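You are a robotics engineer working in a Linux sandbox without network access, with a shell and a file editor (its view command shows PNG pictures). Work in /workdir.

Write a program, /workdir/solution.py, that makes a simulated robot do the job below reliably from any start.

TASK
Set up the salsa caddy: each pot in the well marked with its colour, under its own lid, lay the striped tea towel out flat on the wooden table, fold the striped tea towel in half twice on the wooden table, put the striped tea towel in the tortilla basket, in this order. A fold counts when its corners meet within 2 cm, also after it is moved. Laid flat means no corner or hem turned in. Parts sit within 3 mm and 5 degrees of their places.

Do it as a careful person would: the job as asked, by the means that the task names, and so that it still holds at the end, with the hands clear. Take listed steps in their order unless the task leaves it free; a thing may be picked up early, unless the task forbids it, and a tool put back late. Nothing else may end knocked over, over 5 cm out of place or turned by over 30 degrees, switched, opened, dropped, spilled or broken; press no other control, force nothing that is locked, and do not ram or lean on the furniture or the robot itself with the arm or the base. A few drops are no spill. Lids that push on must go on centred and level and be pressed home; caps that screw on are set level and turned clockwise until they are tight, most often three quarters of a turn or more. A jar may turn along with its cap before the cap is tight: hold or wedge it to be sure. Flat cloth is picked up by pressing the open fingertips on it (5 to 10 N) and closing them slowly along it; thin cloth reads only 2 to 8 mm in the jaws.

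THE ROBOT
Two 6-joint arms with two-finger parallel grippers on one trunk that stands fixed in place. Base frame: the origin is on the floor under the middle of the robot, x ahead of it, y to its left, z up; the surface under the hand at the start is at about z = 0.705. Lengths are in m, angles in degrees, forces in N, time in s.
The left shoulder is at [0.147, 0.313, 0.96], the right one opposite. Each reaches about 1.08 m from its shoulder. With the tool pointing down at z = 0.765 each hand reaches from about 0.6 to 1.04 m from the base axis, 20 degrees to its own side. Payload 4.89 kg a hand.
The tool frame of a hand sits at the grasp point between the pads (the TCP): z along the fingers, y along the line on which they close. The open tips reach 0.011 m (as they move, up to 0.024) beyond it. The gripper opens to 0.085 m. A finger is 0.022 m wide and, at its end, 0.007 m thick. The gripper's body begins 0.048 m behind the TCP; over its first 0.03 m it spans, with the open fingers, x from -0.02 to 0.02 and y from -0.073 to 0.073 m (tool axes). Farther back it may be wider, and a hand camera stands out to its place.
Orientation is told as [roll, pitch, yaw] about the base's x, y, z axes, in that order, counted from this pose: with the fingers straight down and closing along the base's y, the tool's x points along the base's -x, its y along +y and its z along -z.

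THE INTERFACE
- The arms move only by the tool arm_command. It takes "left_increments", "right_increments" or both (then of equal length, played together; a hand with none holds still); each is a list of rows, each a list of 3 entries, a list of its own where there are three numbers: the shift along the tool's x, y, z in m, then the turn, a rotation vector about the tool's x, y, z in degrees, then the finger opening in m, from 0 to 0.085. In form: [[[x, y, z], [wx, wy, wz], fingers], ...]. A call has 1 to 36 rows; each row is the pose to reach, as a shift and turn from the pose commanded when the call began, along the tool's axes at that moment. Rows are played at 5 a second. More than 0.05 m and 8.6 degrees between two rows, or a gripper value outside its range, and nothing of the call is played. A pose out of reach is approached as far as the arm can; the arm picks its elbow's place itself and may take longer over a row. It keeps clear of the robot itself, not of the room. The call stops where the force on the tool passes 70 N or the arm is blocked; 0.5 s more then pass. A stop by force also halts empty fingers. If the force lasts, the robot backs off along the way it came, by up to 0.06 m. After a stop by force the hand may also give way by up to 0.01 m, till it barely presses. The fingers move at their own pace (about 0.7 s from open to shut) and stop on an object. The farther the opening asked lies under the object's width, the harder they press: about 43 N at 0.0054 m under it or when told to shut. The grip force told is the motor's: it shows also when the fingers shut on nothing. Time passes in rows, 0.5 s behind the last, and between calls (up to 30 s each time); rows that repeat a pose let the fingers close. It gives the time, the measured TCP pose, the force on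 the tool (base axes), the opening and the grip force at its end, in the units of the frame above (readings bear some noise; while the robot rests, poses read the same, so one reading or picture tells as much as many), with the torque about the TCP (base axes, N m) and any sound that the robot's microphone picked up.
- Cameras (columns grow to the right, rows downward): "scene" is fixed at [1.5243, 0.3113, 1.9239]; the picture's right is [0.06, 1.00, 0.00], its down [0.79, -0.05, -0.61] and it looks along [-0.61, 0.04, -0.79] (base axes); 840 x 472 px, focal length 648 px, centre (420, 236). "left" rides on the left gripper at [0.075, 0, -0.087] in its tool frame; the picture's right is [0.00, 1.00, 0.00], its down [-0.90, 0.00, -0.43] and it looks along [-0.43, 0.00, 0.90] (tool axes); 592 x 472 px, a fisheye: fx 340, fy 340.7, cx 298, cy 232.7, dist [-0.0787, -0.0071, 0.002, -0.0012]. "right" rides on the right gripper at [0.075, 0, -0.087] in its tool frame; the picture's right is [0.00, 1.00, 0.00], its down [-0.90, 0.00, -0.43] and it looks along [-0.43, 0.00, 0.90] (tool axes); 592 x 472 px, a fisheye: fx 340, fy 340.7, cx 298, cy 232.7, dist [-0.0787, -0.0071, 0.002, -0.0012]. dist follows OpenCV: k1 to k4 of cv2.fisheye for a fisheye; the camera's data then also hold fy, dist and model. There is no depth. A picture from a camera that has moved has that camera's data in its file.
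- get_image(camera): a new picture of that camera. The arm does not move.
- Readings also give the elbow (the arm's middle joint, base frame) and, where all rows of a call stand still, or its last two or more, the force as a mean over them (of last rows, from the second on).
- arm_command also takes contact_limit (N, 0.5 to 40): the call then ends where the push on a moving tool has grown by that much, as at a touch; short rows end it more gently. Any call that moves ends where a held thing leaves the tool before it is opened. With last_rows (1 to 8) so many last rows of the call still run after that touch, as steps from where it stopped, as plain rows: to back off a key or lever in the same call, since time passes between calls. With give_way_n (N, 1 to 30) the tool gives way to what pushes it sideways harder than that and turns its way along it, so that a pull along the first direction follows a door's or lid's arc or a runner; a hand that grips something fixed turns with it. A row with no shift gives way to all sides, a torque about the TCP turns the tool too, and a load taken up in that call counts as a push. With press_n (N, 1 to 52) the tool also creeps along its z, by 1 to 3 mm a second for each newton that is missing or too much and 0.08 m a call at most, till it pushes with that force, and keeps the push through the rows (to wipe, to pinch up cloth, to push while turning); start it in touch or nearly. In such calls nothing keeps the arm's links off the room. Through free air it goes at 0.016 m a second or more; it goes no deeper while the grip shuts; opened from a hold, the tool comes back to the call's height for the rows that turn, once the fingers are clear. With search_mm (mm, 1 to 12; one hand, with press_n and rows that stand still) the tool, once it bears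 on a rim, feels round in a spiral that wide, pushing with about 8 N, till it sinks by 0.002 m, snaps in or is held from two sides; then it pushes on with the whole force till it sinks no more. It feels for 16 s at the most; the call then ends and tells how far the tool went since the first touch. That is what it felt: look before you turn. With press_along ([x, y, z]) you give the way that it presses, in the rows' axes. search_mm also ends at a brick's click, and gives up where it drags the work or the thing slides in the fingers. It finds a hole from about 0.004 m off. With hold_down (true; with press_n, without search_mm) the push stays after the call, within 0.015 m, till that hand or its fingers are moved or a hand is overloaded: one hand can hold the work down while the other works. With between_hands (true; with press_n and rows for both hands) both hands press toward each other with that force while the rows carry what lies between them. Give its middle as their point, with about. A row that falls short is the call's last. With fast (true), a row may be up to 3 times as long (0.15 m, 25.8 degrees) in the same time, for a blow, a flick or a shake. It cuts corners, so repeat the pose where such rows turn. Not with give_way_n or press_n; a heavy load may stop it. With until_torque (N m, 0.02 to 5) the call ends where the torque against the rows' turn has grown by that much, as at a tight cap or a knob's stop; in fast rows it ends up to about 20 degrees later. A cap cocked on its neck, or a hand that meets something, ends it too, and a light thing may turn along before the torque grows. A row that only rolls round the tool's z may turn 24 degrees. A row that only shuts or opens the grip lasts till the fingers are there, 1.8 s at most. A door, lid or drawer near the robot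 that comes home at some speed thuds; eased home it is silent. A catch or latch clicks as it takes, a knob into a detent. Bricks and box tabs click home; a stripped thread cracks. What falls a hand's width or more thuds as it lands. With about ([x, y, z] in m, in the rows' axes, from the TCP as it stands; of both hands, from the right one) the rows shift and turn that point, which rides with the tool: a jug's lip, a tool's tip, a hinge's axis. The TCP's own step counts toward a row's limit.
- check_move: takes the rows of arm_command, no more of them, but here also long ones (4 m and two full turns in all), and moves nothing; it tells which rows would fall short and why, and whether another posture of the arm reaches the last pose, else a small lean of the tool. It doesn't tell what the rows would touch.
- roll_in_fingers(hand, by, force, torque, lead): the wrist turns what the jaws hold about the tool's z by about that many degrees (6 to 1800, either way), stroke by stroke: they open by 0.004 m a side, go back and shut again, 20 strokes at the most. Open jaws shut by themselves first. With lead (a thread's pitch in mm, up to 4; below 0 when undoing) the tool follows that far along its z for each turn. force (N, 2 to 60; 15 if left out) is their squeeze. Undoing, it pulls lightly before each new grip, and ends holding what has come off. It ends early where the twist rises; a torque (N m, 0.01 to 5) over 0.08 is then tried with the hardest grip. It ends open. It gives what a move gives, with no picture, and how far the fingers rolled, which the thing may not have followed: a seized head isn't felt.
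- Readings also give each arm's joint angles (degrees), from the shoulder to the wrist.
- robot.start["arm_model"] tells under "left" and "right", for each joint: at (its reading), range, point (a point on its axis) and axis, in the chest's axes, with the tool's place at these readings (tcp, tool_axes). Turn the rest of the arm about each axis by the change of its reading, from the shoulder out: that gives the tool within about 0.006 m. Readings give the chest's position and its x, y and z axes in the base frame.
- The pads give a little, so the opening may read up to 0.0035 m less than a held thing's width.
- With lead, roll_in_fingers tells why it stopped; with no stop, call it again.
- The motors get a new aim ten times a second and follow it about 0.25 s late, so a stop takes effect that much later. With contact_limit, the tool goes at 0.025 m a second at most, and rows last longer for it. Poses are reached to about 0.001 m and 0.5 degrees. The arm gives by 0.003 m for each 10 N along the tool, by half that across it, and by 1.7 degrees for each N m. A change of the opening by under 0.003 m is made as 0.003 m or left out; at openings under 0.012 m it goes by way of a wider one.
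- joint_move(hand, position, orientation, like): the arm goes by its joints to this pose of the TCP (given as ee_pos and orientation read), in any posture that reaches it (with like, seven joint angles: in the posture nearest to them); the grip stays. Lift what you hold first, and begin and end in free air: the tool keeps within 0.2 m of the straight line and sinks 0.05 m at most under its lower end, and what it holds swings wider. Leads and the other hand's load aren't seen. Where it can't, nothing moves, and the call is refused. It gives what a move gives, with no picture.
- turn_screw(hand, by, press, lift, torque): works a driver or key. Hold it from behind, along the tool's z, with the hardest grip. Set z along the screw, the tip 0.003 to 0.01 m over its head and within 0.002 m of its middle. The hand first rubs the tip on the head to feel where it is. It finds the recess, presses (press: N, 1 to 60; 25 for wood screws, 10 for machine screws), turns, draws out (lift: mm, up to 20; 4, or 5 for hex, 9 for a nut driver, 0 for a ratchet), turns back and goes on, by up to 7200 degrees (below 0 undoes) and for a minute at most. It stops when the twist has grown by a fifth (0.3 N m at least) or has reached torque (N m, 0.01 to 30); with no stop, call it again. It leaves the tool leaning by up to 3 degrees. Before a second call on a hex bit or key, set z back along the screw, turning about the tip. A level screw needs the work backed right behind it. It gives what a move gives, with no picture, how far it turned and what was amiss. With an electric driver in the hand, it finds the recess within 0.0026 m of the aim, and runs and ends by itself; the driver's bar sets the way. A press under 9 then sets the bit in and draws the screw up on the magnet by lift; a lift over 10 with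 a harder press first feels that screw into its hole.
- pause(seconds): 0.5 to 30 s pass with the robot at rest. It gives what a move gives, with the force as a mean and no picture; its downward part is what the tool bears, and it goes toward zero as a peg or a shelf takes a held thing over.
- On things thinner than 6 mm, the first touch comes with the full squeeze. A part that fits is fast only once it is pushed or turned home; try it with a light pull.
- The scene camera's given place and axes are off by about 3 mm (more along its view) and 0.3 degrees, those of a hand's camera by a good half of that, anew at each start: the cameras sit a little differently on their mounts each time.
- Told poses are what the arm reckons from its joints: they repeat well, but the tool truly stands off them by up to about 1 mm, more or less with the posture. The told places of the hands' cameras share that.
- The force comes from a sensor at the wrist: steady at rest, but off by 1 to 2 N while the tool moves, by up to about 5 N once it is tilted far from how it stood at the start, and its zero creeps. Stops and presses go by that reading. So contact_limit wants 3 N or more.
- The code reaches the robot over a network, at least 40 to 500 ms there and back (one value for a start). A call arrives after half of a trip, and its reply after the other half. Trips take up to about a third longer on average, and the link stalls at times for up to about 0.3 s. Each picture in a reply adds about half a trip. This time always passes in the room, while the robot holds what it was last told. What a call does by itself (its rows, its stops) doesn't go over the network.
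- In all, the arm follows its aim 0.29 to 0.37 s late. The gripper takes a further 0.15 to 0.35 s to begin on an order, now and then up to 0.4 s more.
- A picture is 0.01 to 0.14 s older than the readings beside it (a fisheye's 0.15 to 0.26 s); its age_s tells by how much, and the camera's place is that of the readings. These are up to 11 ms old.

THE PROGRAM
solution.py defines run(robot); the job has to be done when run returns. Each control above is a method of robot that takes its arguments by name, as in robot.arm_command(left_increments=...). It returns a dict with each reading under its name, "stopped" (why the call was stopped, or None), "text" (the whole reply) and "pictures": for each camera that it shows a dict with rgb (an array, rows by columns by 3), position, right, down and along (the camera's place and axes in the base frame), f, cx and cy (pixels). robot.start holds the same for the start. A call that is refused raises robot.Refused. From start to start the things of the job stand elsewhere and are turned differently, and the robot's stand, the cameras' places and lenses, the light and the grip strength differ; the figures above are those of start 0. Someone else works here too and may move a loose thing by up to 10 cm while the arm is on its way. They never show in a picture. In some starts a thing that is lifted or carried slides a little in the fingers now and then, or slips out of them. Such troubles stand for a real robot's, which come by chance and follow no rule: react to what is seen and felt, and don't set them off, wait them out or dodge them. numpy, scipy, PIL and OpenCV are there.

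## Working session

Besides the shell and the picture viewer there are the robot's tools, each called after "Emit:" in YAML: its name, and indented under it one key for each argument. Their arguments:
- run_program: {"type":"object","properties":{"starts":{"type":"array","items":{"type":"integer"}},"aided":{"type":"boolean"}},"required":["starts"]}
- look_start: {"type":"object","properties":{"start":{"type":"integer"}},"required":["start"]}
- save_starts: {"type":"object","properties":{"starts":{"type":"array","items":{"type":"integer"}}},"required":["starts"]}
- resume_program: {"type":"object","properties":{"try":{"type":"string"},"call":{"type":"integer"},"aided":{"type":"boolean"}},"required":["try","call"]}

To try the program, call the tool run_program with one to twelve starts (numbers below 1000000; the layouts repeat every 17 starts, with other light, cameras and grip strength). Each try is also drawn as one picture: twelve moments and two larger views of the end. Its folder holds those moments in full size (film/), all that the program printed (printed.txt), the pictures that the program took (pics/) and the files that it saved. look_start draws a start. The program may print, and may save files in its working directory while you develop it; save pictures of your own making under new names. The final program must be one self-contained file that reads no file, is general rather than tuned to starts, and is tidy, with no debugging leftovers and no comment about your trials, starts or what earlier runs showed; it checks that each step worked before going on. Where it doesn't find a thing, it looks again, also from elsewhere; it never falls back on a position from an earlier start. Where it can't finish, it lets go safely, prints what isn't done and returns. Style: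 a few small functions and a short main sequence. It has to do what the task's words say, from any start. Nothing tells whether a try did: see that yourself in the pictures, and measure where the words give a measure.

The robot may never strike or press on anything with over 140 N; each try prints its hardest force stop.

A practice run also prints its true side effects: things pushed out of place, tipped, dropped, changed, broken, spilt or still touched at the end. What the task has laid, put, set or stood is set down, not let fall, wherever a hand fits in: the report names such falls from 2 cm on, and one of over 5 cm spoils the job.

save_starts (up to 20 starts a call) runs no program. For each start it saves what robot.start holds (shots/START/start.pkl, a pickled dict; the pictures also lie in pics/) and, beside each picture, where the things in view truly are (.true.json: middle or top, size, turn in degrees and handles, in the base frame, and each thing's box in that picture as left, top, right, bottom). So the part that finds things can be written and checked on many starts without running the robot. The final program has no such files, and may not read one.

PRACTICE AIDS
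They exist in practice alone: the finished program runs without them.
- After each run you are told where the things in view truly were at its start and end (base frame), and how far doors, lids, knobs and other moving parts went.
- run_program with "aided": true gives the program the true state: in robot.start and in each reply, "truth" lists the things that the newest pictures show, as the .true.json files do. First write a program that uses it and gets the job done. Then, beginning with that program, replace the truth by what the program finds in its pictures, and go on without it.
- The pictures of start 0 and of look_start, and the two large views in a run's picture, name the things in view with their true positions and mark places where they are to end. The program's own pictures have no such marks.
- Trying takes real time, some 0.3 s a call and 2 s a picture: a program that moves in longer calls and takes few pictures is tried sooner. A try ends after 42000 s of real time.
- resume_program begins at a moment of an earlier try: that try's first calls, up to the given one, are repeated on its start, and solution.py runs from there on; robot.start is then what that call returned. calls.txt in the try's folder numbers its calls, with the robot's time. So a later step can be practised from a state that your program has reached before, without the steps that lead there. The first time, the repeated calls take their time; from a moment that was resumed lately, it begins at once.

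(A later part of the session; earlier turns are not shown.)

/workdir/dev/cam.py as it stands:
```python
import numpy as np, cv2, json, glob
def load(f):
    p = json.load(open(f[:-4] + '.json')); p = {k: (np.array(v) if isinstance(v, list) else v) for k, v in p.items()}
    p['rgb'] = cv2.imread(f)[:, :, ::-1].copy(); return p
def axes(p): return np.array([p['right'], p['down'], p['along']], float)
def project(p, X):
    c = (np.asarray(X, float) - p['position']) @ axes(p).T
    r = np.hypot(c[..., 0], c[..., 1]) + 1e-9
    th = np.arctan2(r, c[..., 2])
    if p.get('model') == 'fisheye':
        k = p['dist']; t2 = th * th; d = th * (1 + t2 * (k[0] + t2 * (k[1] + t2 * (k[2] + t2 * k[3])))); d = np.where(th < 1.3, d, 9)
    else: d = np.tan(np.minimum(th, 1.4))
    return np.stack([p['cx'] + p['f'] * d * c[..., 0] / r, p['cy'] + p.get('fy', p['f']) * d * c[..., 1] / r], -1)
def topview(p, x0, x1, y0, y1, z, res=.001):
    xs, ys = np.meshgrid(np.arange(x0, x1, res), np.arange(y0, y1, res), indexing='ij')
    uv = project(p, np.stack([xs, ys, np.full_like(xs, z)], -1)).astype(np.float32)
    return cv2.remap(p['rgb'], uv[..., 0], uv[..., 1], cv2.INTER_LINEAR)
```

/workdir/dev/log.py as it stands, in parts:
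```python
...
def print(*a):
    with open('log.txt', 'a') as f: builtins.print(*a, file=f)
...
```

```bash
cd /workdir; cat src/50_see_towel.py
```

```text
# ---------------------------------------------------------------- seeing the towel and its surroundings

LONG, WIDE = 0.434, 0.303
BASKET, BASKET_RIM = np.array([0.214, 0.278]), TABLE + 0.036
Box = namedtuple('Box', 'middle angle size')       # a level rectangle; size is along the angle and across it
Tip = namedtuple('Tip', 'point inward along across flaw bulk')
Tip.__doc__ = """A tip of the outline with its ways into the cloth. The flaw is under 1 for a flat corner of the towel;
the bulk is the share of its surroundings that the cloth covers."""
Hem = namedtuple('Hem', 'right left side')         # side is 1 if the cloth lies toward the robot


def warmth(rgb):
    """About 0 for white, 0.5 to 1 for wood, more for the stripes."""
    return ndimage.gaussian_filter(np.log(rgb[..., 0] / rgb[..., 2]), 0.6)


def corners_of(box):
    return box.middle + (np.array([(-1, -1), (1, -1), (1, 1), (-1, 1)]) * box.size / 2) @ [ray(box.angle), ray(box.angle + 90)]


def find_table_edge(picture):
    """The x at which the bright, warm table top begins."""
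    x, y, _ = picture['position']
    grid = Grid((x - 0.135, x + 0.05), (y - 0.2, y + 0.2), 0.001)
    rgb, seen = sample(picture, grid.points(TABLE))
    wood = warmth(rgb) + np.log(rgb[..., 0])
    steps = np.median((wood[6:] - wood[:-6]) * seen[:-6], 1)
    return grid.xy[3 + steps.argmax(), 0, 0] if steps.max() > 0.25 else None


def find_basket(picture, near):
    """The basket's opening, which is yellower than all around it, or None."""
    grid, best = Grid.around((0, 0), 0.3, 0.003), (0.05, None)
    inner, outer = (tuple(np.rint(size[::-1] / grid.cell).astype(int) | 1) for size in (BASKET, BASKET + 0.06))
    for angle in np.arange(-36, 37, 1.5):
        xy = near + grid.xy @ np.array([ray(angle), ray(angle + 90)])
        rgb, seen = sample(picture, np.dstack([xy, np.full(xy.shape[:2], BASKET_RIM)]))
        yellow = np.log(rgb[..., 1] ** 2 / rgb[..., 0] / rgb[..., 2])
        yellow = np.clip(yellow - np.median(yellow[seen]), -0.05, 0.25) * seen
        score = 2.5 * (cv2.blur(yellow, inner) - cv2.blur(yellow, outer))
        if score.max() > best[0]:
            best = score.max(), Box(xy[np.unravel_index(score.argmax(), score.shape)], angle, BASKET)
    return best[1]


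class Cloth:
    """The towel's white bands in one steep picture, with the stripes between them."""

    def __init__(self, picture, grid, z=TABLE + 0.002):
        rgb, seen = sample(picture, grid.points(z))
        self.grid, self.warm = grid, warmth(rgb)
        self.white = self.white_bands(rgb, seen)
        body = ndimage.binary_fill_holes(grid.morph(self.white, cv2.MORPH_CLOSE, 0.022))
        self.mask = body & grid.morph(biggest(grid.morph(body, cv2.MORPH_OPEN, 0.016)), cv2.MORPH_DILATE, 0.014)
        self.points, self.depth = grid.xy[self.mask], grid.depth(self.mask)
        self.area = len(self.points) * grid.cell ** 2
        rows, columns = np.gradient(grid.blur(self.warm, 0.002))
        self.grain = -(rows + 1j * columns) ** 2 * (self.depth > 0.004)      # twice the stripes' direction

    def white_bands(self, rgb, seen):
        """Grow the surely white up to sharp edges; glare fades softly into the wood and so stays out."""
        grid, blue = self.grid, rgb[..., 2]
        ground = ndimage.grey_closing(self.warm, size=2 * [int(0.07 / grid.cell)])
        sure = seen & (ground - self.warm > 0.5) & (blue > 1.25 * np.median(blue[seen]))
        sure &= biggest(grid.morph(grid.morph(sure, cv2.MORPH_CLOSE, 0.022), cv2.MORPH_OPEN, 0.02))
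        if not sure.any():
            return sure
        excess, dim = self.warm - np.median(self.warm[sure]), blue / np.median(blue[sure])
        beside_edge = grid.morph(ndimage.gaussian_gradient_magnitude(self.warm, 1) > 0.07, cv2.MORPH_DILATE, 0.012)
        seeds = np.where(sure & beside_edge & (np.abs(excess) < 0.07), 1, 2 * (~seen | (np.abs(excess - 0.1) > 0.32) | (dim < 0.45)))
        image = np.uint8(np.clip(np.dstack([60 + 200 * excess, 100 * dim, 0 * dim]), 0, 255))
        labels = cv2.watershed(np.pad(image, ((1, 1), (1, 1), (0, 0))), np.pad(seeds.astype(np.int32), 1))[1:-1, 1:-1]
        return (labels == 1) | (labels < 0) & (excess < 0.35)

    def inside(self, xy):
        return self.grid.read(self.depth, xy)

    def tips(self):
        hull = cv2.approxPolyDP(cv2.convexHull(np.float32(1000 * self.points)), 6, True)[:, 0].astype(float) / 1000
        return [self.tip_at(point) for point in hull]

    def tip_at(self, point):
        """One of the towel's corners has two straight edges that meet squarely, one of them along the stripes."""
        distance = np.linalg.norm(self.grid.xy - point, axis=-1)
        inward, bulk = unit(self.grid.xy[self.mask & (distance < 0.05)].mean(0) - point), self.mask[distance < 0.05].mean()
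        grain = self.grain[distance < 0.08].sum()
        rim = self.grid.xy[self.mask & self.white & (self.depth < self.grid.cell) & (distance > 0.02) & (distance < 0.08)]
        edges = [rim[side * (rim - point) @ ray(heading(inward) + 90) > 0] for side in (1, -1)]
        if min(map(len, edges)) < 10:
            return Tip(point, inward, inward, inward, 9.0, bulk)
        ways, normals = np.array([np.linalg.svd(edge - edge.mean(0))[2] for edge in edges]).swapaxes(0, 1)
        apex = np.linalg.lstsq(normals, [edge.mean(0) @ normal for edge, normal in zip(edges, normals)], rcond=None)[0]
        along, across = sorted((way * np.sign(way @ inward) for way in ways), key=lambda way: abs(wrap(2 * heading(way) - np.degrees(np.angle(grain)))))
        flaw = max(np.linalg.norm(self.points - apex, axis=1).min() / 0.008, abs(along @ across) / 0.25,
                   max(np.std(edge @ normal) for edge, normal in zip(edges, normals)) / 0.0027,
                   abs(wrap(2 * heading(along) - np.degrees(np.angle(grain)))) / 25)
        return Tip(apex if flaw < 2 else point, inward, along, across, flaw, bulk)

    def pinch_spot(self, point, angles, margin):
        """The place nearest to a point where both fingertips rest on cloth, and the line along which they close."""
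        spots = Grid.around(point, 0.09, 0.002).xy.reshape(-1, 2)
        best = (np.inf, None, None)
        for angle in angles:
            tips = np.array(list(product((-0.0235, 0, 0.0235), (-0.008, 0.008)))) @ [ray(angle), ray(angle + 90)]
            cost = np.linalg.norm(spots - point, axis=1) + 5 * np.maximum(margin - self.inside(spots[:, None] + tips).min(1), 0)
            best = min(best, (cost.min(), spots[cost.argmin()], angle), key=lambda choice: choice[0])
        return best[1:]

    def long_hems(self):
        """The long hems that lie on top and begin at one of the towel's corners, the best first."""
        grain = self.grid.blur(self.grain.real, 0.012) + 1j * self.grid.blur(self.grain.imag, 0.012)
        hems = []
        for corner, end in permutations(self.tips(), 2):
            line = end.point - corner.point
            length = np.linalg.norm(line)
            if corner.flaw < 2 and LONG - 0.05 < length < LONG + 0.025 and line @ corner.along > 0.985 * length:
                band = corner.point + np.outer(np.linspace(0.1, 0.85, 20), line) + 0.025 * corner.across
                parallel = np.mean((self.grid.read(np.cos(np.angle(grain) - 2 * np.radians(heading(line))), band) > 0.8) & (self.inside(band) > 0))
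                right, left = sorted((corner.point, end.point), key=lambda point: point[1])
                if parallel > 0.7:
                    hem = Hem(right, left, np.sign(corner.across @ ray(heading(left - right) + 90)))
                    hems.append((length + parallel / 20 + 0.05 * (4 - corner.flaw - min(end.flaw, 2)), hem))
        return [hem for _, hem in sorted(hems, key=lambda pair: -pair[0])]

    def box(self):
        """The least rectangle around the outline, its first size more along x."""
        middle, size, angle = cv2.minAreaRect(np.float32(1000 * self.points))
        return Box(np.array(middle) / 1000, wrap(angle, 90), np.array(size)[::1 if abs(wrap(angle, 180)) < 45 else -1] / 1000)

    def corners(self):
        """The tips nearest to the corners of the box."""
        return [self.tip_at(self.points[np.linalg.norm(self.points - xy, axis=1).argmin()]) for xy in corners_of(self.box())]

    def unevenness(self):
        """Under 1 if the towel lies flat: it has its full size, and no corner or hem is turned in."""
        corners = self.corners()
        a, b, c, d = (corner.point for corner in corners)
        sides = np.linalg.norm([b - a, c - d, d - a, c - b], axis=1)
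        return max(*(corner.flaw for corner in corners), *np.abs(sides - (WIDE, WIDE, LONG, LONG)) / 0.016,
                   (1 - self.area / WIDE / LONG) / 0.04)

    def halving_line(self, angle, inset):
        """Two points, near its ends, of the line that runs at about an angle and halves the cloth."""
        axes = np.array([ray(angle), ray(angle + 90)])
        along, across = axes @ self.points.T
        core = along[np.abs(across - across.mean()) < 0.04]
        return np.array([(end, (np.max(section) + np.min(section)) / 2) for end in (core.min() + inset, core.max() - inset)
                         for section in [across[np.abs(along - end) < 0.022]]]) @ axes

    def toward_orange_hem(self):
        """Of the flat towel's long hems one is orange and so not in the mask; the white bands lie more to that side."""
        way = ray(self.box().angle)
        return way * np.sign(way @ (self.grid.xy[self.mask & self.white].mean(0) - self.points.mean(0)))
```

```bash
cd /workdir; cat src/60_towel.py
```

```text
# ---------------------------------------------------------------- handling the towel

PINCH, TOUCH = 0.04, TABLE + 0.026          # the opening for a pinch; the TCP's height with the fingertips on the table
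WIGGLE = 0.02
OTHER = {'left': 'right', 'right': 'left'}


class Lost(Exception):
    """The towel is not in the fingers as it should be."""


class Towel:
    """Works on the towel in the room between the table's edge, the caddy and the basket."""

    def __init__(self, arms, caddy):
        wells = np.array(list(caddy.wells.values()))
        self.arms, self.holding = arms, set()
        self.edge, self.y = wells[:, 0].mean() - 0.14, wells[:, 1].min() - 0.33
        self.far = self.edge + WIDE

    # looking

    def aside(self, hand):
        return To(at((self.edge + 0.12, self.y + 0.42 * SIDE[hand]), 1.08), 0, OPEN)

    def view(self, xy, z=TABLE + 0.455, yaw=0):
        self.arms.move({'left': [To(at(xy, z), yaw, OPEN)], 'right': [self.aside('right')]})
        return self.arms.picture('left')

    def room(self):
        return Grid((self.edge, self.far + 0.02), (self.y - 0.275, self.y + 0.275), 0.002)

    def look(self):
        for shift in ((0, 0), (0.05, 0.1), (0.05, -0.1)):
            cloth = Cloth(self.view(np.add((self.edge + 0.175, self.y), shift)), self.room())
            if cloth.area > 0.008:
                return cloth
        raise GiveUp('the towel is not to be seen')

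    def fold_line(self, cloth, angle, inset):
        """Look again with the camera turned round, which cancels its errors; gives both ends of the halving line."""
        again = Cloth(self.view(cloth.box().middle, yaw=150), self.room())
        if abs(again.area - cloth.area) > 0.1 * cloth.area:
            raise Lost
        lines = [view.halving_line(view.box().angle + angle, inset) for view in (cloth, again)]
        return np.mean(lines, 0) if np.abs(lines[0] - lines[1]).max() < 0.015 else lines[1]

    def find_edge(self):
        for shift in (0, -0.08, 0.08):
            edge = find_table_edge(self.view((self.edge + 0.175 + shift, self.y)))
            if edge:
                return edge + 0.004
        raise GiveUp("the table's edge is not to be seen")

    def find_basket(self):
        for shift in ((0, 0), (-0.05, 0.15), (-0.05, -0.15)):
            near = np.add((self.edge + 0.46, self.y + 0.07), shift)
            basket = find_basket(self.view(near - (0.04, 0), TABLE + 0.345), near)
            if basket:
                return basket._replace(middle=basket.middle + 0.006)
        raise GiveUp('the tortilla basket is not to be seen')

    def make_room(self):
        """Square the basket up and ease it back a little if the towel would not fit before it."""
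        self.edge, basket, arms = self.find_edge(), self.find_basket(), self.arms
        if corners_of(basket)[:, 0].min() < self.edge + WIDE + 0.065:
            wall = (BASKET[1] + 0.006) / 2
            grasp = at(basket.middle + wall * ray(basket.angle + 90), TABLE + 0.04)
            goal = at(basket.middle + (np.clip(self.edge + 0.495 - basket.middle[0], 0, 0.035), wall), grasp[2])
            arms.move({'left': [To(grasp + 0.1 * UP, basket.angle, 0.055), To(grasp + 0.035 * UP)]})
            if not arms.move({'left': [To(grasp)]}, step=0.005, contact_limit=5):
                arms.move({'left': [To(opening=0.002)]})
                if 0.003 < arms.opening('left') < 0.02:
                    arms.move({'left': [To(goal, 0)]}, step=0.008)
                arms.move({'left': [To(opening=0.04)]})
            arms.move({'left': [arms.above('left', 0.08)]})
            basket = self.find_basket()
        self.far = self.edge + WIDE + np.clip(corners_of(basket)[:, 0].min() - 0.025 - self.edge - WIDE, 0.015, 0.04)

    # taking hold, carrying and letting go

    def holds(self, hand):
        return self.arms.opening(hand) > 0.0004

    def carry(self, ways, step=0.035):
        if self.arms.move(ways, step) or not all(map(self.holds, self.holding)):
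            raise Lost

    def pinch(self, spots, draw=0.0, force=6):
        """Gather cloth at {hand: waypoint}; meanwhile the hands may draw together, to leave the cloth between them be."""
        arms = self.arms
        self.carry({hand: [spot._replace(position=at(spot.position, TOUCH + rise), opening=PINCH) for rise in (0.11, 0.02)]
                    for hand, spot in spots.items()}, 0.045)
        arms.move({hand: [arms.above(hand, -0.025)] for hand in spots}, step=0.005, contact_limit=4)
        arms.move({hand: [To(), To()] for hand in spots}, press_n=force)
        arms.move({hand: [arms.toward(hand, arms.aim[hand].position - draw * SIDE[hand] * at(ray(spot.yaw + 90), 0))._replace(opening=0.012)]
                   for hand, spot in spots.items()}, step=0.004, press_n=force)
        arms.move({hand: [arms.above(hand, 0.003)._replace(opening=0)] for hand in spots})
        arms.move({hand: [arms.above(hand, 0.03)] for hand in spots}, step=0.015)
        self.holding |= set(filter(self.holds, spots))
        return self.holding >= set(spots)

    def abreast(self, span, *way, opening=None):
        """Waypoints (x, z) for both hands, side by side."""
        return {hand: [To(at((x, self.y + span / 2 * side), z), 0, opening) for x, z in way] for hand, side in SIDE.items()}

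    def stretch(self, x, z, most):
        """Hold the towel up between the hands and part them till it is taut; gives the span."""
        def span():
            return np.linalg.norm(self.arms.position('left') - self.arms.position('right'))
        self.carry(self.abreast(min(span() - 0.015, most), (x, z)))
        self.arms.move(self.abreast(most, (x, z)), step=0.005, contact_limit=3)
        if not all(map(self.holds, SIDE)):
            raise Lost
        return span() - 0.004

    def spread(self, span, way, x, forward):
        """Draw the stretched towel down onto the table. The pinched ends land moving inward, so that no tip
        gets under them, and the opening fingers stroke them out again."""
        self.carry(self.abreast(span, *way, (x, TOUCH + 0.025)), 0.03)
        self.carry(self.abreast(span - 2 * WIGGLE, (x - WIGGLE * forward, TOUCH + 0.002)), 0.008)
        self.arms.move({hand: [To()] + way for hand, way in self.abreast(span + PINCH + 0.012, (x, TOUCH + 0.002), opening=PINCH).items()},
                       step=0.006, press_n=3)
        self.rise()

    def rise(self):
        self.arms.move({hand: [self.arms.above(hand, 0.09)] for hand in self.holding})
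        self.holding = set()

    def put_down(self):
        """Lay whatever is still held down in the middle of the room and let go."""
        arms = self.arms
        self.holding = set(filter(self.holds, self.holding))
        for hand in set(SIDE) - self.holding:
            arms.move({hand: [To(opening=PINCH), arms.above(hand, max(0.9 - arms.position(hand)[2], 0)), self.aside(hand)]})
        if self.holding:
            way = ((0.1, 1.0), (0.17, TOUCH + 0.015)) if len(self.holding) == 2 else ((-0.08, 1.1), (0.17, TOUCH + 0.015))
            arms.move({hand: [To(at((self.edge + 0.16, self.y + y * SIDE[hand]), z), 0) for y, z in way] for hand in self.holding})
            arms.move({hand: [To(opening=PINCH)] for hand in self.holding})
            self.rise()

    # laying it out flat

    def take_tip(self, cloth, tip, hand, attempt):
        angles = wrap(heading(tip.inward), middle=-90 * SIDE[hand]) + np.array([0, -20, 20])
        xy, angle = cloth.pinch_spot(tip.point, angles, 0.004 + 0.003 * attempt)
        return self.pinch({hand: To(xy, np.clip(angle + 90 * SIDE[hand], -110, 110))}, force=6 + attempt)

    def take_tail(self, holder):
        """Let the towel hang from one hand, lay its lowest corner out and take that with the other hand."""
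        hand, x, side = OTHER[holder], self.edge + 0.17, SIDE[holder]
        self.carry({holder: [To(at((x, self.y - 0.05 * side), TOUCH + 0.53), 0), To(), To()], hand: [self.aside(hand)]}, 0.045)
        self.carry({holder: [To(at((x, self.y + 0.22 * side), TOUCH + 0.24))]}, 0.03)
        for attempt in range(3):
            self.carry({hand: [To(at((x + 0.02, self.y - 0.1 * side), TABLE + 0.3), 0, OPEN)]}, 0.045)
            cloth = Cloth(self.arms.picture(hand), self.room())
            if cloth.area > 0.003:
                tip = min(cloth.tips(), key=lambda tip: side * tip.point[1] + 0.015 * np.clip(tip.flaw, 1, 3))
                if side * (self.y - tip.point[1]) > -0.1 and self.take_tip(cloth, tip, hand, attempt):
                    return
        raise Lost

    def open_up(self, cloth, attempt):
        """Stretch the towel between opposite corners and lay it down, which brings a long hem to the top."""
        tips = sorted(cloth.tips(), key=lambda tip: np.clip(tip.flaw, 1, 2) + 3 * tip.bulk)
        tip = tips[attempt // 2 % len(tips)]
        holder = 'right' if tip.point[1] < cloth.points[:, 1].mean() else 'left'
        self.arms.move({OTHER[holder]: [self.aside(OTHER[holder])]})
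        if not self.take_tip(cloth, tip, holder, attempt % 2):
            raise Lost
        self.take_tail(holder)
        span = self.stretch(self.edge + 0.2, TOUCH + 0.31, 0.45)
        print('   SPAN', r3(span), 'first tip', r3([tip.flaw, tip.bulk], 2))
        self.spread(span, [(self.edge + 0.38, TOUCH + 0.29)], self.edge + 0.055, -1)

    def lay_by_hem(self, cloth, hem):
        """Lift the towel by the ends of a long hem and draw it onto the table again, the same face up."""
        angle = heading(hem.left - hem.right)
        spots = {hand: To(cloth.pinch_spot(getattr(hem, hand), [angle], 0.004)[0], angle - 90) for hand in SIDE}
        if not self.pinch(spots, draw=0.017):
            raise Lost
        high = TOUCH + WIDE + 0.045
        span = self.stretch(self.edge + 0.16, high, LONG - 0.06)
        print('   SPAN', r3(span), hem.side)
        if hem.side > 0:
            start = max(self.edge - 0.04, 0.31)
            self.spread(span, [(start, high), (start, high - 0.1)], self.far - 0.02, 1)
        else:
            self.spread(span, [(self.far + 0.11, high)], self.edge + 0.025, -1)

    def flatten(self):
        passes = attempts = 0
        for turn_number in range(24):
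            cloth = self.look()
            print('LOOK', r3([cloth.area / LONG / WIDE, cloth.unevenness()], 2), r3([c.flaw for c in cloth.corners()], 1))
            if self.lies_flat(cloth, turn_number):
                return cloth
            hems, passes = cloth.long_hems(), passes * (cloth.area < 0.85 * LONG * WIDE)
            try:
                if hems and passes < 3:
                    passes += 1
                    self.lay_by_hem(cloth, hems[0])
                else:
                    passes, attempts = 0, attempts + 1
                    self.open_up(cloth, attempts - 1)
                    attempts -= 1
            except Lost:
                print('LOST')
                self.put_down()
        raise GiveUp('the towel does not lie flat')

    def lies_flat(self, cloth, turn_number):
        return cloth.unevenness() < 1.15

    # folding and stowing

    def trail(self, ends, way, length, floor=TOUCH, run_up=0.07, push=0.035):
        """Let the towel hang from its pinched fold, lay it down behind the hands, and push the fold over on leaving."""
        def ways(*steps):
            return {hand: [end._replace(position=at(end.position + ahead * way, floor + rise)) for ahead, rise in steps]
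                    for hand, end in ends.items()}
        arms, high = self.arms, length + 0.03
        self.carry({hand: [arms.above(hand, floor + high - arms.position(hand)[2])] for hand in ends}, 0.025)
        self.carry(ways(*4 * [(-length - run_up, high)]), 0.025)
        self.carry(ways((-0.025, 0.025), (0, 0.008)), 0.02)
        arms.move({hand: [To(opening=0.02)] for hand in ends})
        arms.move(ways((push, 0.008)), step=0.012)
        self.rise()

    def fold_lengthwise(self, cloth):
        """Lift the towel by both ends of its long middle line, so that the halves hang together."""
        right, left = self.fold_line(cloth, 90, 0.022) + 0.003 * cloth.toward_orange_hem()
        angle, half = heading(left - right), np.linalg.norm(left - right) / 2
        if not self.pinch({'left': To(left, angle), 'right': To(right, angle - 180)}):
            raise Lost
        self.trail({hand: To(np.array([self.edge + 0.07, self.y + side * half]), 90 * side) for hand, side in SIDE.items()}, ray(180), WIDE / 2)

    def fold_across(self, cloth):
        """The same by the short middle line, with the hands one behind the other and leaning apart."""
        near, far = self.fold_line(cloth, 0, 0.015)
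        angle, half = heading(far - near), np.linalg.norm(far - near) / 2

        def hands(middle, angle):
            return {hand: To(middle + side * half * ray(angle), angle, None, side * 20 * at(ray(angle + 90), 0))
                    for hand, side in SIDE.items()}
        if not self.pinch(hands((near + far) / 2, angle), force=8):
            raise Lost
        self.trail(hands(np.array([self.edge + 0.125, self.y + 0.06]), 0), ray(90), LONG / 2)

    def stow(self, cloth, basket):
        """Take the folded towel by its fold, with one finger on the table beside it, and lay it into the basket."""
        angle = cloth.box().angle
        spot = cloth.halving_line(angle + 90, 0.009)[1]
        if not self.pinch({'left': To(spot, angle, None, -8 * at(ray(angle), 0))}, force=8):
            raise Lost
        way = ray(basket.angle + 90)
        self.trail({'left': To(basket.middle + 0.095 * way, basket.angle)}, way, LONG / 2, TOUCH + 0.005, 0.03, 0.015)
```

```bash
cd /workdir; cat src/30_ware.py src/40_salsa.py
```

```text
# ---------------------------------------------------------------- seeing the caddy, pots and lids

TABLE = 0.705
COLOURS = ('red', 'yellow', 'green')
CADDY_TOP, WELL_SPACING, LABEL_TO_WELL = TABLE + 0.024, 0.07, 0.0425
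SEAT = {'pot': TABLE + 0.036, 'lid': TABLE + 0.068}                # height of the middle when in place
OUTER = {'pot': ((-0.024, 0.0265), (0.024, 0.027)),                 # rings: (height above the middle, radius)
         'seated pot': ((-0.012, 0.0267), (0.024, 0.027)),
         'lid': ((-0.0145, 0.0228), (-0.0078, 0.027), (-0.0068, 0.027), (0.0145, 0.0075)),
         'seated lid': ((-0.044, 0.0267), (-0.0068, 0.027), (0.0145, 0.0075))}
INNER = {'pot': ((0.024, 0.0235),), 'seated pot': ((0.024, 0.0235),), 'well': ((0.0, 0.0272),)}
AROUND = ray(np.arange(0, 360, 6)).T
Ware = namedtuple('Ware', 'kind colour middle axis')
Caddy = namedtuple('Caddy', 'wells across')


def tint(rgb, colour):
    """How strongly pixels show a colour; about 0 for wood and white, 0.3 and more for the glazes."""
    r, g, b = np.moveaxis(ndimage.gaussian_filter(rgb, (0.7, 0.7, 0)), -1, 0)
    strength = {'red': r - g - 1.5 * np.abs(g - b), 'green': 1.3 * np.minimum(g - r, g - b),
                'yellow': g - b - np.maximum(0.8 * (r - g), 3 * (g - r))}[colour]
    return np.clip(strength / (np.maximum(r, g) + 12), 0, 0.4)


def label_score(strength):
    """Where a raster of 2 mm cells shows a label: coloured at both ends, plain for some way before it."""
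    patch = cv2.blur(strength, (5, 7))
    before = np.maximum(np.roll(cv2.blur(strength, (25, 5)), 7, 0), 1.5 * np.roll(cv2.blur(strength, (25, 15)), 20, 0))
    ends = patch - np.maximum(before, 0.7 * np.roll(patch, -7, 0))
    return (np.roll(ends, 10, 1) + np.roll(ends, -10, 1)) / 2 - np.abs(np.roll(ends, 10, 1) - np.roll(ends, -10, 1)) / 4


def find_caddy(picture, near, half):
    """The middle of each colour's well and the direction from its label to it, from the row of labels."""
    grid, best = Grid.around((0, 0), half, 0.002), (0.135, None)
    for angle in range(-36, 37, 4):
        xy = near + grid.xy @ np.array([ray(angle), ray(angle + 90)])
        rgb, seen = sample(picture, np.dstack([xy, np.full(xy.shape[:2], CADDY_TOP)]))
        bars = [label_score(tint(rgb, colour) * seen) * np.roll(seen, 10, 0) for colour in COLOURS]
        for places in permutations((-1, 0, 1)):
            score = np.cbrt(np.prod([np.roll(bar, -35 * place, 1).clip(0) for bar, place in zip(bars, places)], 0))
            if score.max() > best[0]:
                middle = xy[np.unravel_index(score.argmax(), score.shape)] + LABEL_TO_WELL * ray(angle)
                wells = middle + WELL_SPACING * np.outer(places, ray(angle + 90))
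                best = score.max(), Caddy(dict(zip(COLOURS, wells)), ray(angle))
    return best[1]


def contour(picture, ware, rings):
    """For each direction, the farthest point that some of a thing's rings cover on the table's level."""
    circle = np.c_[AROUND, np.zeros(len(AROUND))] @ turn(lean_between(UP, ware.axis)).T
    points = onto_level(picture, np.vstack([ware.middle + height * ware.axis + radius * circle for height, radius in rings]), TABLE)
    return points[np.argmax(points @ AROUND.T, 0)]


def find_edges(picture, points, reach, colour=None):
    """Along each direction from a contour, where a colour (or else the dark) ends, and whether it does."""
    step = 0.5 * np.linalg.norm(at(points.mean(0), TABLE) - picture['position']) / picture['f']
    offsets = step * np.arange(-int(reach / step) - 6, int(reach / step) + 7)
    xy = points[:, None] + offsets[:, None] * AROUND[:, None]
    rgb = sample(picture, np.dstack([xy, np.full(xy.shape[:2], TABLE)]))[0]
    if colour:
        strength = tint(rgb, colour)
        strength = np.clip((strength - np.median(strength[:, -1]) - 0.02) / 0.1, 0, 1)
        score = np.linalg.norm(rgb[:, 3:-7] - rgb[:, 7:-3], axis=-1) * (strength[:, :-10] - strength[:, 10:])
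    else:
        score = 100 * np.log(rgb[:, 7:-3].sum(-1) / rgb[:, 3:-7].sum(-1))
    return xy[np.arange(len(xy)), 5 + score.argmax(1)], score.max(1) > 8


def fit(ware, picture, shift=(0.01, 0.01, 0.005), tilt=20.0, reaches=(0.014, 0.009, 0.005, 0.0025)):
    """The pose that suits a picture best, and the share of its contours that the picture confirms."""
    basis = turn(lean_between(UP, ware.axis))
    shapes = [(rings, colour) for rings, colour in ((OUTER.get(ware.kind), ware.colour), (INNER.get(ware.kind), None)) if rings]

    def posed(x):
        return ware._replace(middle=ware.middle + x[:3] * shift, axis=basis @ turn([x[3] * tilt, x[4] * tilt, 0]) @ UP)

    def misses(x):
        return np.concatenate([np.sum((xy - contour(picture, posed(x), rings)) * AROUND, 1)[found]
                               for (rings, _), (xy, found) in zip(shapes, edges)])

    x = np.zeros(5)
    for reach in reaches:
        edges = [find_edges(picture, contour(picture, posed(x), rings), reach, colour) for rings, colour in shapes]
        x = least_squares(lambda y: np.r_[np.arctan(misses(y - 1) * 3 / reach), y - 1], x + 1, max_nfev=15, xtol=1e-3).x - 1
    return posed(x), np.sum(np.abs(misses(x)) < 0.0012) / len(AROUND) / len(shapes)


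def hollow(brightness):
    dark, bright = np.percentile(brightness, (5, 85))
    return dark < 0.65 * bright


def fit_resting(ware, picture):
    """Like fit, but a thing counts as upright unless a tilt suits the picture clearly better."""
    upright, tilted = fit(ware, picture, tilt=0), fit(ware, picture)
    return tilted if tilted[1] > upright[1] + 0.04 else upright


def find_ware(picture, near, half, kind, colour, caddy):
    """The pot or lid of a colour about a place, or None."""
    grid, z = Grid.around(near, half, 0.002), TABLE + {'pot': 0.031, 'lid': 0.022}[kind]
    rgb, seen = sample(picture, grid.points(z))
    strength = tint(rgb, colour) * seen
    label = grid.xy - onto_level(picture, at(caddy.wells[colour] - LABEL_TO_WELL * caddy.across, CADDY_TOP), z)
    strength[(np.abs(label @ caddy.across) < 0.012) & (np.linalg.norm(label, axis=-1) < 0.03)] = 0
    score = grid.blur(strength, 0.013) - grid.blur(np.minimum(strength, 0.2), 0.05)
    found = [(None, 0.5)]
    for _ in range(3):
        if score.max() < 0.1:
            break
        distance = np.linalg.norm(grid.xy - grid.xy[np.unravel_index(score.argmax(), score.shape)], axis=-1)
        body = biggest((distance < 0.055) & (strength > 0.6 * np.percentile(strength[distance < 0.02], 70)), distance < 0.02)
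        if hollow(rgb.max(-1)[body]) == (kind == 'pot'):
            middle = at(grid.xy[body].mean(0), z)
            raised = at(onto_level(picture, middle, SEAT[kind]), SEAT[kind])
            on_caddy = min(np.linalg.norm(raised[:2] - well) for well in caddy.wells.values()) < 0.025
            found.append(fit_resting(Ware(kind, colour, raised if on_caddy else middle, UP), picture))
        score[(distance < 0.04) | body] = 0
    return max(found, key=lambda pair: pair[1])[0]


def shown_in_place(picture, caddy, kind, colour):
    """Whether a picture shows the open pot, or the pot under its lid, in the well of its colour."""
    seat = at(caddy.wells[colour], SEAT[kind])
    ware, share = fit(Ware('seated ' + kind, colour, seat, UP), picture, (0.004, 0.004, 0.004), 0, (0.009, 0.005, 0.003))
    top = at(ware.middle, SEAT['lid'] - 0.008) + np.arange(0.01, 0.026, 0.001)[:, None, None] * np.c_[AROUND, 0 * AROUND[:, 0]]
    print('   shown', kind, colour, r3(ware.middle - seat), r3(share, 2), hollow(sample(picture, top)[0].max(-1)))
    return (share > 0.42 and np.linalg.norm(ware.middle[:2] - seat[:2]) < 0.006
            and hollow(sample(picture, top)[0].max(-1)) == (kind == 'pot'))


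# ---------------------------------------------------------------- setting up the caddy

Grip = namedtuple('Grip', 'height before shut width carry foot')
GRIPS = {'pot': Grip(height=0.021, before=OPEN, shut=0.048, width=0.0535, carry=TABLE + 0.125, foot=0.012),
         'lid': Grip(height=0.026, before=0.05, shut=0.008, width=0.016, carry=TABLE + 0.135, foot=0.0065)}
SPOTS = ((0, 0), (0.12, 0), (0, -0.2), (0, 0.2), (-0.12, 0), (0.25, -0.15), (0.25, 0.15))


class Salsa:
    """The left hand puts the pots into their wells and the lids onto their pots."""

    def __init__(self, arms):
        self.arms, self.caddy, self.seated = arms, None, set()

    def move(self, *way, **options):
        return self.arms.move({'left': way}, **options)

    def look(self, xy, z=TABLE + 0.345):
        self.move(To(at(xy + (0.095, 0), z), 0))
        return self.arms.picture('left')

    def survey(self):
        """Find the caddy afresh; gives the picture."""
        near = np.mean(list(self.caddy.wells.values()), 0) if self.caddy else np.array([0.48, 0.58])
        for spot in SPOTS:
            picture = self.look(near + spot)
            self.caddy = find_caddy(picture, near + spot, 0.26)
            if self.caddy:
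                middle = np.mean(list(self.caddy.wells.values()), 0)
                return picture if np.linalg.norm(middle - near - spot) < 0.04 else self.survey()
        raise GiveUp('the salsa caddy is not to be seen')

    def search(self, picture, kind, colour):
        """Find a loose pot or lid, and the yaw that keeps the fingers farthest from the other things."""
        near = np.mean(list(self.caddy.wells.values()), 0)
        for spot in SPOTS:
            picture = self.look(near + spot) if any(spot) else picture
            ware = find_ware(picture, near + spot + (0.1, 0), 0.3, kind, colour, self.caddy)
            if ware:
                others = [find_ware(picture, ware.middle, 0.14, 'pot', other, self.caddy) for other in COLOURS
                          if (kind, colour) != ('pot', other)]
                return ware, free_yaw(ware, [other.middle[:2] for other in others if other])
        raise GiveUp(f'the {colour} {kind} is not to be seen')

    def pick(self, ware, yaw):
        """Look closely, take the thing along its axis and lift it; tells whether it is held."""
        grip = GRIPS[ware.kind]
        self.move(To(at(ware.middle, ware.middle[2] + 0.125), yaw, OPEN))
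        ware = find_ware(self.arms.picture('left'), ware.middle, 0.07, ware.kind, ware.colour, self.caddy)
        if not ware:
            return False
        grasp = ware.middle + grip.height * ware.axis
        self.move(To(grasp + 0.045 * ware.axis, yaw, grip.before, lean_between(UP, ware.axis)))
        if not self.move(self.arms.toward('left', grasp), step=0.005, contact_limit=6):
            self.move(To(opening=grip.shut))
        if abs(self.arms.opening('left') - grip.width) > 0.004 or self.arms.aim['left'].opening > grip.width:
            self.withdraw(grip.before)
            return False
        return not self.move(self.arms.above('left', 0.02), To(at(grasp, grip.carry)), step=0.03)

    def withdraw(self, opening):
        self.move(To(opening=opening))
        self.move(self.arms.above('left', 0.07), To(opening=OPEN))

    def aim(self, kind, colour):
        """See the held thing and its place in one picture; gives the waypoint that would seat it."""
        arms, grip = self.arms, GRIPS[kind]
        yaw = heading(self.caddy.across) + np.copysign(90, arms.aim['left'].yaw)
        well = self.caddy.wells[colour]
        if self.move(To(at(well + 0.075 * ray(yaw), grip.carry), yaw), step=0.03):
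            return None
        picture, tcp = arms.picture('left'), arms.position('left')
        held, _ = fit(Ware(kind, colour, tcp - grip.height * UP, UP), picture, (0.004, 0.004, 0.005), 8, (0.02, 0.012, 0.007, 0.004))
        place = Ware('well', None, at(well, CADDY_TOP), UP) if kind == 'pot' else Ware('seated pot', colour, at(well, SEAT['pot']), UP)
        seen, share = fit(place, picture, (0.005, 0.005, 0.005), 0, (0.012, 0.008, 0.005, 0.003))
        print('   aim', r3(held.middle - tcp, 4), r3(held.axis), r3(seen.middle - place.middle, 4), r3(share, 2))
        if share < 0.65:
            return None
        lean = lean_between(held.axis, UP) * (held.axis[2] < np.cos(np.radians(2)))
        return To(at(well, SEAT[kind]) + seen.middle - place.middle - turn(lean) @ (held.middle - tcp), yaw, None, lean)

    def insert(self, goal, kind):
        """Lower the held thing and press it home; where it lands on the rim, step away from the point that bears."""
        arms, foot, seat = self.arms, GRIPS[kind].foot, goal.position
        self.move(goal._replace(position=at(seat, arms.position('left')[2])), goal._replace(position=seat + (foot + 0.005) * UP), step=0.025)
        for _ in range(8):
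            self.move(arms.toward('left', seat - 0.005 * UP), step=0.002, contact_limit=4)
            touch, force, moment = arms.position('left'), arms.force('left'), arms.moment('left')
            self.move(arms.above('left', -0.003), To())
            push, torque = arms.force('left') - force, arms.moment('left') - moment
            print('   insert', r3(touch - goal.position, 4), r3(push, 1), r3(torque))
            if not self.holds(kind):
                return False
            if touch[2] - seat[2] < foot / 2 - 0.0002 and push[2] > 2:
                return True
            if push[2] > 2:
                seat = at(touch - 0.0008 * unit(np.cross(UP, torque) - 0.045 * push * (1, 1, 0)), seat[2])
                self.move(arms.above('left', 0.006), arms.toward('left', at(seat, touch[2] + 0.002)), step=0.006)
        self.move(To(at(seat, GRIPS[kind].carry)))
        return False

    def holds(self, kind):
        return abs(self.arms.opening('left') - GRIPS[kind].width) < 0.004

    def place(self, kind, colour):
        for attempt in range(4):
            if attempt:
                self.survey()
            goal = self.aim(kind, colour)
            if goal and self.holds(kind) and self.insert(goal, kind):
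                self.seated.add((kind, colour))
                break
            if not self.holds(kind):
                break
        else:
            raise GiveUp(f'the {colour} {kind} does not go into its place')
        self.withdraw(GRIPS[kind].width + 0.016)

    def set_up(self):
        for _ in range(12):
            picture = self.survey()
            for colour in COLOURS:
                kind = 'lid' if ('lid', colour) in self.seated else 'pot'
                if (kind, colour) in self.seated and not shown_in_place(picture, self.caddy, kind, colour):
                    self.seated.discard((kind, colour))
            missing = [thing for thing in product(SEAT, COLOURS) if thing not in self.seated]
            print('MISSING', missing)
            if not missing:
                return
            if self.pick(*self.search(picture, *missing[0])):
                self.place(*missing[0])
        raise GiveUp('the salsa caddy is not set up')


def free_yaw(ware, obstacles):
    """The yaw at which the open fingers keep clear of obstacles and close along the thing's tilt, if any."""
    def merit(yaw):
        fingers = ware.middle[:2] + np.outer((0.048, -0.048), ray(yaw + 90))
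        room = min([0.06] + [np.linalg.norm(fingers - xy, axis=1).min() for xy in obstacles])
        return room + 0.03 * abs(ware.axis[:2] @ ray(yaw + 90)) - 0.00001 * abs(yaw)
    return max(range(-90, 91, 15), key=merit)
```

```bash
cd /workdir; cat dev/log.py dev/e13.py dev/e10.py; cat v.py seq.py build.py; ls runs; ls runs/013_start34 | head -30; ls shots | head -50
```

```text
import builtins, os, time
START = int(os.getcwd().split('start')[-1].split('_')[0]) if 'start' in os.getcwd().split('/')[-1] else -1
def print(*a):
    with open('log.txt', 'a') as f: builtins.print(*a, file=f)
def r3(v, n=3): return np.round(np.asarray(v, float), n).tolist()
LIMIT = 3600
class TimeUp(Exception): pass
class Logged:
    def __init__(s, r): s.r = r; s.start = r.start; s.Refused = r.Refused; s.truth = {}; s.n = 0; s.last = None; s.t0 = time.time(); s.keep(r.start)
    def keep(s, r):
        if 'truth' in r: s.truth = r['truth']
    def things(s, n): return [t for t in s.truth if t['name'] == n]
    def tell(s):
        for t in s.things('striped tea towel'):
            line = f"   TOWEL {t['own_corners']} open {t['lies_open']} top {t['top_z']}".replace(', ', ',')
            if line != s.last: print(line); s.last = line
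    def __getattr__(s, name):
        def call(**k):
            if time.time() - s.t0 > LIMIT: raise TimeUp
            r = getattr(s.r, name)(**k); s.n += 1; s.keep(r)
            if name == 'get_image':
                print(f"#{s.n} PIC {k['camera']}")
                if 'truth' in r:
                    import json; json.dump(r['truth'], open(f'truth{s.n:03d}.json', 'w'))
            else:
                for h in SIDE:
                    if h + '_increments' in k or name != 'arm_command':
                        o = {a: b for a, b in k.items() if 'incr' not in a}
                        print(f"#{s.n} t={r['t']:.0f}/{time.time()-s.t0:.0f} {h[0]} {r[h+'_ee_pos']} o={r[h+'_orientation']} F={r[h+'_ft_force']} w={r[h+'_opening']} g={r[h+'_grasp_force']} {o or ''} {(r['stopped'] or '')[:150]}".replace(', ', ','))
            s.text = r.get('text'); s.tell()
            return r
        return call

def towel_truth(robot): return robot.things('striped tea towel')[0]
def gaps(robot):
    c = np.array(towel_truth(robot)['own_corners']); d = lambda i, j: round(1000 * np.linalg.norm(c[i] - c[j]))
    return [d(0, 3), d(1, 2), d(0, 1), d(2, 3), d(0, 2), d(1, 3)]
def report(robot, what, cloth):
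    b = cloth.box(); print(what, gaps(robot), 'box', r3(b.size), 'fill', r3(cloth.area / b.size.prod(), 2)); builtins.print(what, robot.n, gaps(robot)[:2 if what == 'FOLD1' else 6], end='; ')
def run(robot):
    robot = Logged(robot); arms = Arms(robot)
    arms.move({'right': [To([.45, -.25, 1.1], 0)], 'left': [To([.575, .58, 1.05], 0)]})
    try:
        salsa = Salsa(arms); salsa.survey(); t = Towel(arms, salsa.caddy); t.make_room(); print('ROOM', r3([t.edge, t.far, t.y]), robot.things('tortilla basket'))
        t.lies_flat = lambda cloth, n: cloth.unevenness() < (1.15 if robot.n < 130 else 2.5)
        for _ in range(3):
            try:
                c = t.flatten(); print('FLAT', gaps(robot)); builtins.print('flat', robot.n, towel_truth(robot)['lies_open'], end='; ')
                t.fold_lengthwise(c); c = t.look(); report(robot, 'FOLD1', c)
                t.fold_across(c); c = t.look(); report(robot, 'FOLD2', c)
                b = t.find_basket(); t.stow(c, b)
                report(robot, 'STOWED', Cloth(t.view(b.middle - (.04, 0), TABLE + .345), Grid.around(b.middle, .17, .002), TABLE + .01))
                return
            except Lost:
                print('LOST FOLD'); t.put_down()
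    except (GiveUp, TimeUp, Lost) as e:
        builtins.print('GIVE UP', repr(e))

def spread_of(robot):
    c = np.array(robot.things('striped tea towel')[0]['own_corners'])
    return round(1000 * max(np.linalg.norm(a - b) for a in c for b in c))
def brief(robot, arms, what, hand='left'):
    t = robot.things('striped tea towel')[0]
    builtins.print(what, 'w', arms.opening(hand), 'F', r3(arms.force(hand), 0), 'z', r3(arms.position(hand)[2], 4), 'spread', spread_of(robot), 'top', t['top_z'], 't', round(arms.now['t']))
def shut(arms, hands, force, robot):
    arms.move({h: [To(opening=0.012)] for h in hands}, press_n=force); brief(robot, arms, 'near')
    arms.move({h: [arms.above(h, 0.003)._replace(opening=0)] for h in hands}); brief(robot, arms, 'shut')
def run(robot):
    robot = Logged(robot); arms = Arms(robot); L = lambda *w, **k: arms.move({'left': list(w)}, **k)
    x, y = 0.499, 0.3125
    for cycle in range(2):
        L(To(at((x, y - 0.012), TOUCH + 0.11), 0, 0.04, np.array([-8., 0, 0])), To(at((x, y - 0.012), TOUCH + 0.025), 0, 0.04, np.array([-8., 0, 0])))
        L(arms.above('left', -0.03), step=0.005, contact_limit=4)
        L(To(), To(), press_n=8); brief(robot, arms, 'pressed')
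        robot.get_image(camera='left')
        shut(arms, ['left'], 8, robot)
        L(arms.above('left', 0.03), step=0.015); brief(robot, arms, 'lifted')
        robot.get_image(camera='left')
        high = TOUCH + 0.25
        L(To(at((x, y - 0.12), high), 0), To(at((x, 0.0), high)), To(), To(), step=0.025); brief(robot, arms, 'hung')
        L(To(at((x, 0.29 - 0.025), TOUCH + 0.025)), To(at((x, 0.29), TOUCH + 0.008)), step=0.02)
        L(To(opening=0.02)); L(arms.toward('left', at((x, 0.315), TOUCH + 0.008)), step=0.012)
        L(arms.above('left', 0.09), To(at((0.51, 0.2), TABLE + 0.35), 0, OPEN)); arms.picture('left'); brief(robot, arms, 'laid')
        c = np.array(robot.things('striped tea towel')[0]['corners']); y = np.sort(c[:, 1])[2:].mean(); x = c[:, 0].mean(); builtins.print(c.tolist())
"""python3 v.py run start [first [last]] -> viz/a.png: top-down views of all pictures with mask, truth corners"""
import sys,glob; sys.path.insert(0,'dev')
from logs import *
exec(''.join(open(f).read() for f in sorted(glob.glob('src/*.py')))); r3=lambda *a:0; print_=print; print=lambda *a:0
def top(png,T,ex,yc,label,mask=True,cell=.002,X=(-.02,.42),Y=.33):
    p=load(png); g=Grid((ex+X[0],ex+X[1]-1e-4),(yc-Y,yc+Y-1e-4),cell)
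    im=np.ascontiguousarray(np.uint8(sample(p,g.points(TABLE+.002))[0]-1)[...,::-1]); px=lambda q:tuple(int(round(a)) for a in ((np.array(q[:2])-g.origin)/g.cell)[::-1])
    if mask:
        c=Cloth(p,Grid((ex,ex+.36),(yc-.28,yc+.28),.002))
        for q in c.grid.border(c.mask): cv2.circle(im,px(q),0,(255,0,0))
        if c.area>.003:
            for h in c.long_hems()[:1]: cv2.line(im,px(h.right),px(h.left),(255,0,255),1)
            for k in c.tips():
                if k.flaw<2.5: cv2.putText(im,f'{k.flaw:.1f}',px(k.point+.03*k.inward+(0,-.012)),0,.35,(0,0,0))
    for t in T:
        if 'towel' in t['name']:
            for k,q in enumerate(t['own_corners']): cv2.putText(im,str(k),px(q),0,.35,(0,90,0)); cv2.circle(im,px(q),1,(0,255,0),-1)
            label+=f" {t['lies_open']}"
    cv2.putText(im,label,(2,11),0,.4,(0,255,255)); return im
def sheet(ims,cols):
    ims=ims+[0*ims[0]]*(-len(ims)%cols); cv2.imwrite('viz/a.png',np.vstack([np.hstack(ims[i:i+cols]) for i in range(0,len(ims),cols)]))
def room(run,s):
    t=[t for t in json.load(open(f'shots/{int(s)%17}/pics/000_scene.true.json'))['things'] if t['name']=='wooden table'][0]['top']; return t[0]-.35,t[1]+.256
def marked(run,s,lo,hi,**k):
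    E=events(run,s); ex,yc=room(run,s); out=[]
    for i,(l,p,n) in enumerate(E):
        if p and lo<=n<=hi and load(p)['position'][0]<ex+.3:
            im=top(p,truth(run,s,n),ex,yc,f'{s}#{n}',**k); X=k.get('X',(-.02,.42)); Y=k.get('Y',.33); c=k.get('cell',.002)
            for l2,p2,n2 in E[i+1:]:
                if p2: break
                if "'contact_limit': 4" in l2:
                    q=pos(l2)[:2]; yaw=json.loads(re.search(r'o=(\[.*?\])',l2)[1])[2]
                    cv2.line(im,*[tuple(int(a) for a in ((q+d*.0235*ray(yaw+90)-(ex+X[0],yc-Y))/c)[::-1]) for d in (1,-1)],(0,0,0),2)
                if l2.startswith('LOST'): cv2.putText(im,'LOST',(2,24),0,.4,(0,0,255))
            out.append(im)
    return out
if __name__=='__main__':
    run=sys.argv[1]; ims=[]
    for a in sys.argv[2:]:
        s,lo,hi=(list(map(int,a.split(':')))+[12,999][len(a.split(':'))-1:])[:3]
        ims+=marked(run,s,lo,hi,X=(-.02,.38),Y=.28)
    sheet(ims,7)
import sys,re
run=sys.argv[1]
for s in sys.argv[2:]:
    out=[]; op=None; n=0
    for l in open(f'runs/{run}_start{s}/log.txt'):
        m=re.match(r'#(\d+)',l); n=int(m[1]) if m else n
        if 'TOWEL' in l: op=l.split('open ')[1].split()[0]
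        if l.startswith('LOOK'): out.append(f"| #{n} {op} u{float(l.split()[2][:-1]):.1f}")
        elif 'SPAN' in l: out.append(('O' if 'first' in l else 'H')+l.split()[1][1:4]+('' if 'first' in l else '+' if float(l.split()[2])>0 else '-'))
        elif l.startswith(('LOST','FLAT','FOLD','STOW')): out.append(l.split()[0])
    print(s,' '.join(out))
import sys,glob
files=[f for f in sorted(glob.glob('src/*.py'))]+sys.argv[1:]
open('solution.py','w').write(''.join(open(f).read() for f in files))
compile(open('solution.py').read(),'solution.py','exec')
002_start0
003_start0
003_start11
003_start7
004_start0
004_start1
004_start11
004_start14
004_start16
004_start8
005_start11
006_start0
006_start1
006_start10
006_start11
006_start12
006_start13
006_start14
006_start16
006_start2
006_start5
006_start7
006_start8
007_start0
007_start1
007_start10
007_start11
007_start13
007_start14
007_start2
007_start5
007_start7
007_start8
008_start20
008_start21
008_start22
008_start23
008_start26
008_start29
008_start32
008_start33
009_start0
009_start1
009_start11
009_start14
009_start20
009_start21
009_start23
009_start26
009_start29
009_start5
009_start7
009_start8
010_start8
011_start8
012_start8
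013_start34
013_start35
013_start36
013_start37
013_start38
013_start39
013_start40
013_start41
013_start43
013_start46
013_start47
013_start49
calls.txt
film
film.png
log.txt
pics
printed.txt
solution.py
truth003.json
truth005.json
truth007.json
truth009.json
truth017.json
truth019.json
truth030.json
truth044.json
truth055.json
truth069.json
truth083.json
truth097.json
truth099.json
truth113.json
truth115.json
truth129.json
truth131.json
truth145.json
0
1
10
11
12
13
14
15
16
2
3
4
5
6
7
8
9
```

```bash
cd /workdir; cat dev/logs.py; python3 - <<'E'
import json
T=json.load(open('runs/013_start34/truth097.json'))
for t in T:
    if 'towel' in t['name']: print(t)
E
cat > t11.py <<'E'
import re,sys,json,glob,numpy as np
for d in sorted(glob.glob('runs/013_start*')+glob.glob('runs/009_start*')):
    n=0; out=[]; pic=False
    for l in open(d+'/log.txt'):
        m=re.match(r'#(\d+)',l)
        if m: n=int(m[1]); pic='PIC' in l
        if 'TOWEL' in l and pic:
            c=np.array(json.loads(l.split()[1])); op=float(l.split()[3])
            if op>.86:
                D=lambda i,j:round(1000*np.linalg.norm(c[i,:2]-c[j,:2]))
                out.append(f"   #{n} {op} sides {D(0,1)} {D(1,2)} {D(2,3)} {D(3,0)} diag {D(0,2)} {D(1,3)} z {np.round(1000*c[:,2]-705).astype(int).tolist()}")
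    if out: print(d); print('\n'.join(out))
E
python3 t11.py
```

```text
import glob,re,json,sys,numpy as np
sys.path.insert(0,'/workdir/dev')
from cam import load
def events(run,s):
    """[(line, picture path or None, call number)]"""
    d=f'/workdir/runs/{run}_start{s}'; P=iter(f for f in sorted(glob.glob(d+'/pics/*.png')) if '/000_' not in f); out=[]
    for l in open(d+'/log.txt'):
        m=re.match(r'#(\d+)',l); out.append((l.rstrip(),next(P) if ' PIC ' in l else None,m and int(m[1])))
    return out
def pos(l): return np.array(json.loads(re.search(r' [lr] (\[.*?\])',l)[1]))
def truth(run,s,n): return json.load(open(f'/workdir/runs/{run}_start{s}/truth{n:03d}.json'))
{'name': 'striped tea towel', 'centre': [0.536, 0.262, 0.707], 'corners': [[0.687, 0.481, 0.707], [0.377, 0.471, 0.706], [0.393, 0.043, 0.706], [0.692, 0.053, 0.713]], 'top_z': 0.719, 'own_corners': [[0.692, 0.053, 0.713], [0.687, 0.481, 0.707], [0.377, 0.471, 0.706], [0.393, 0.043, 0.706]], 'lies_open': 0.98}
```

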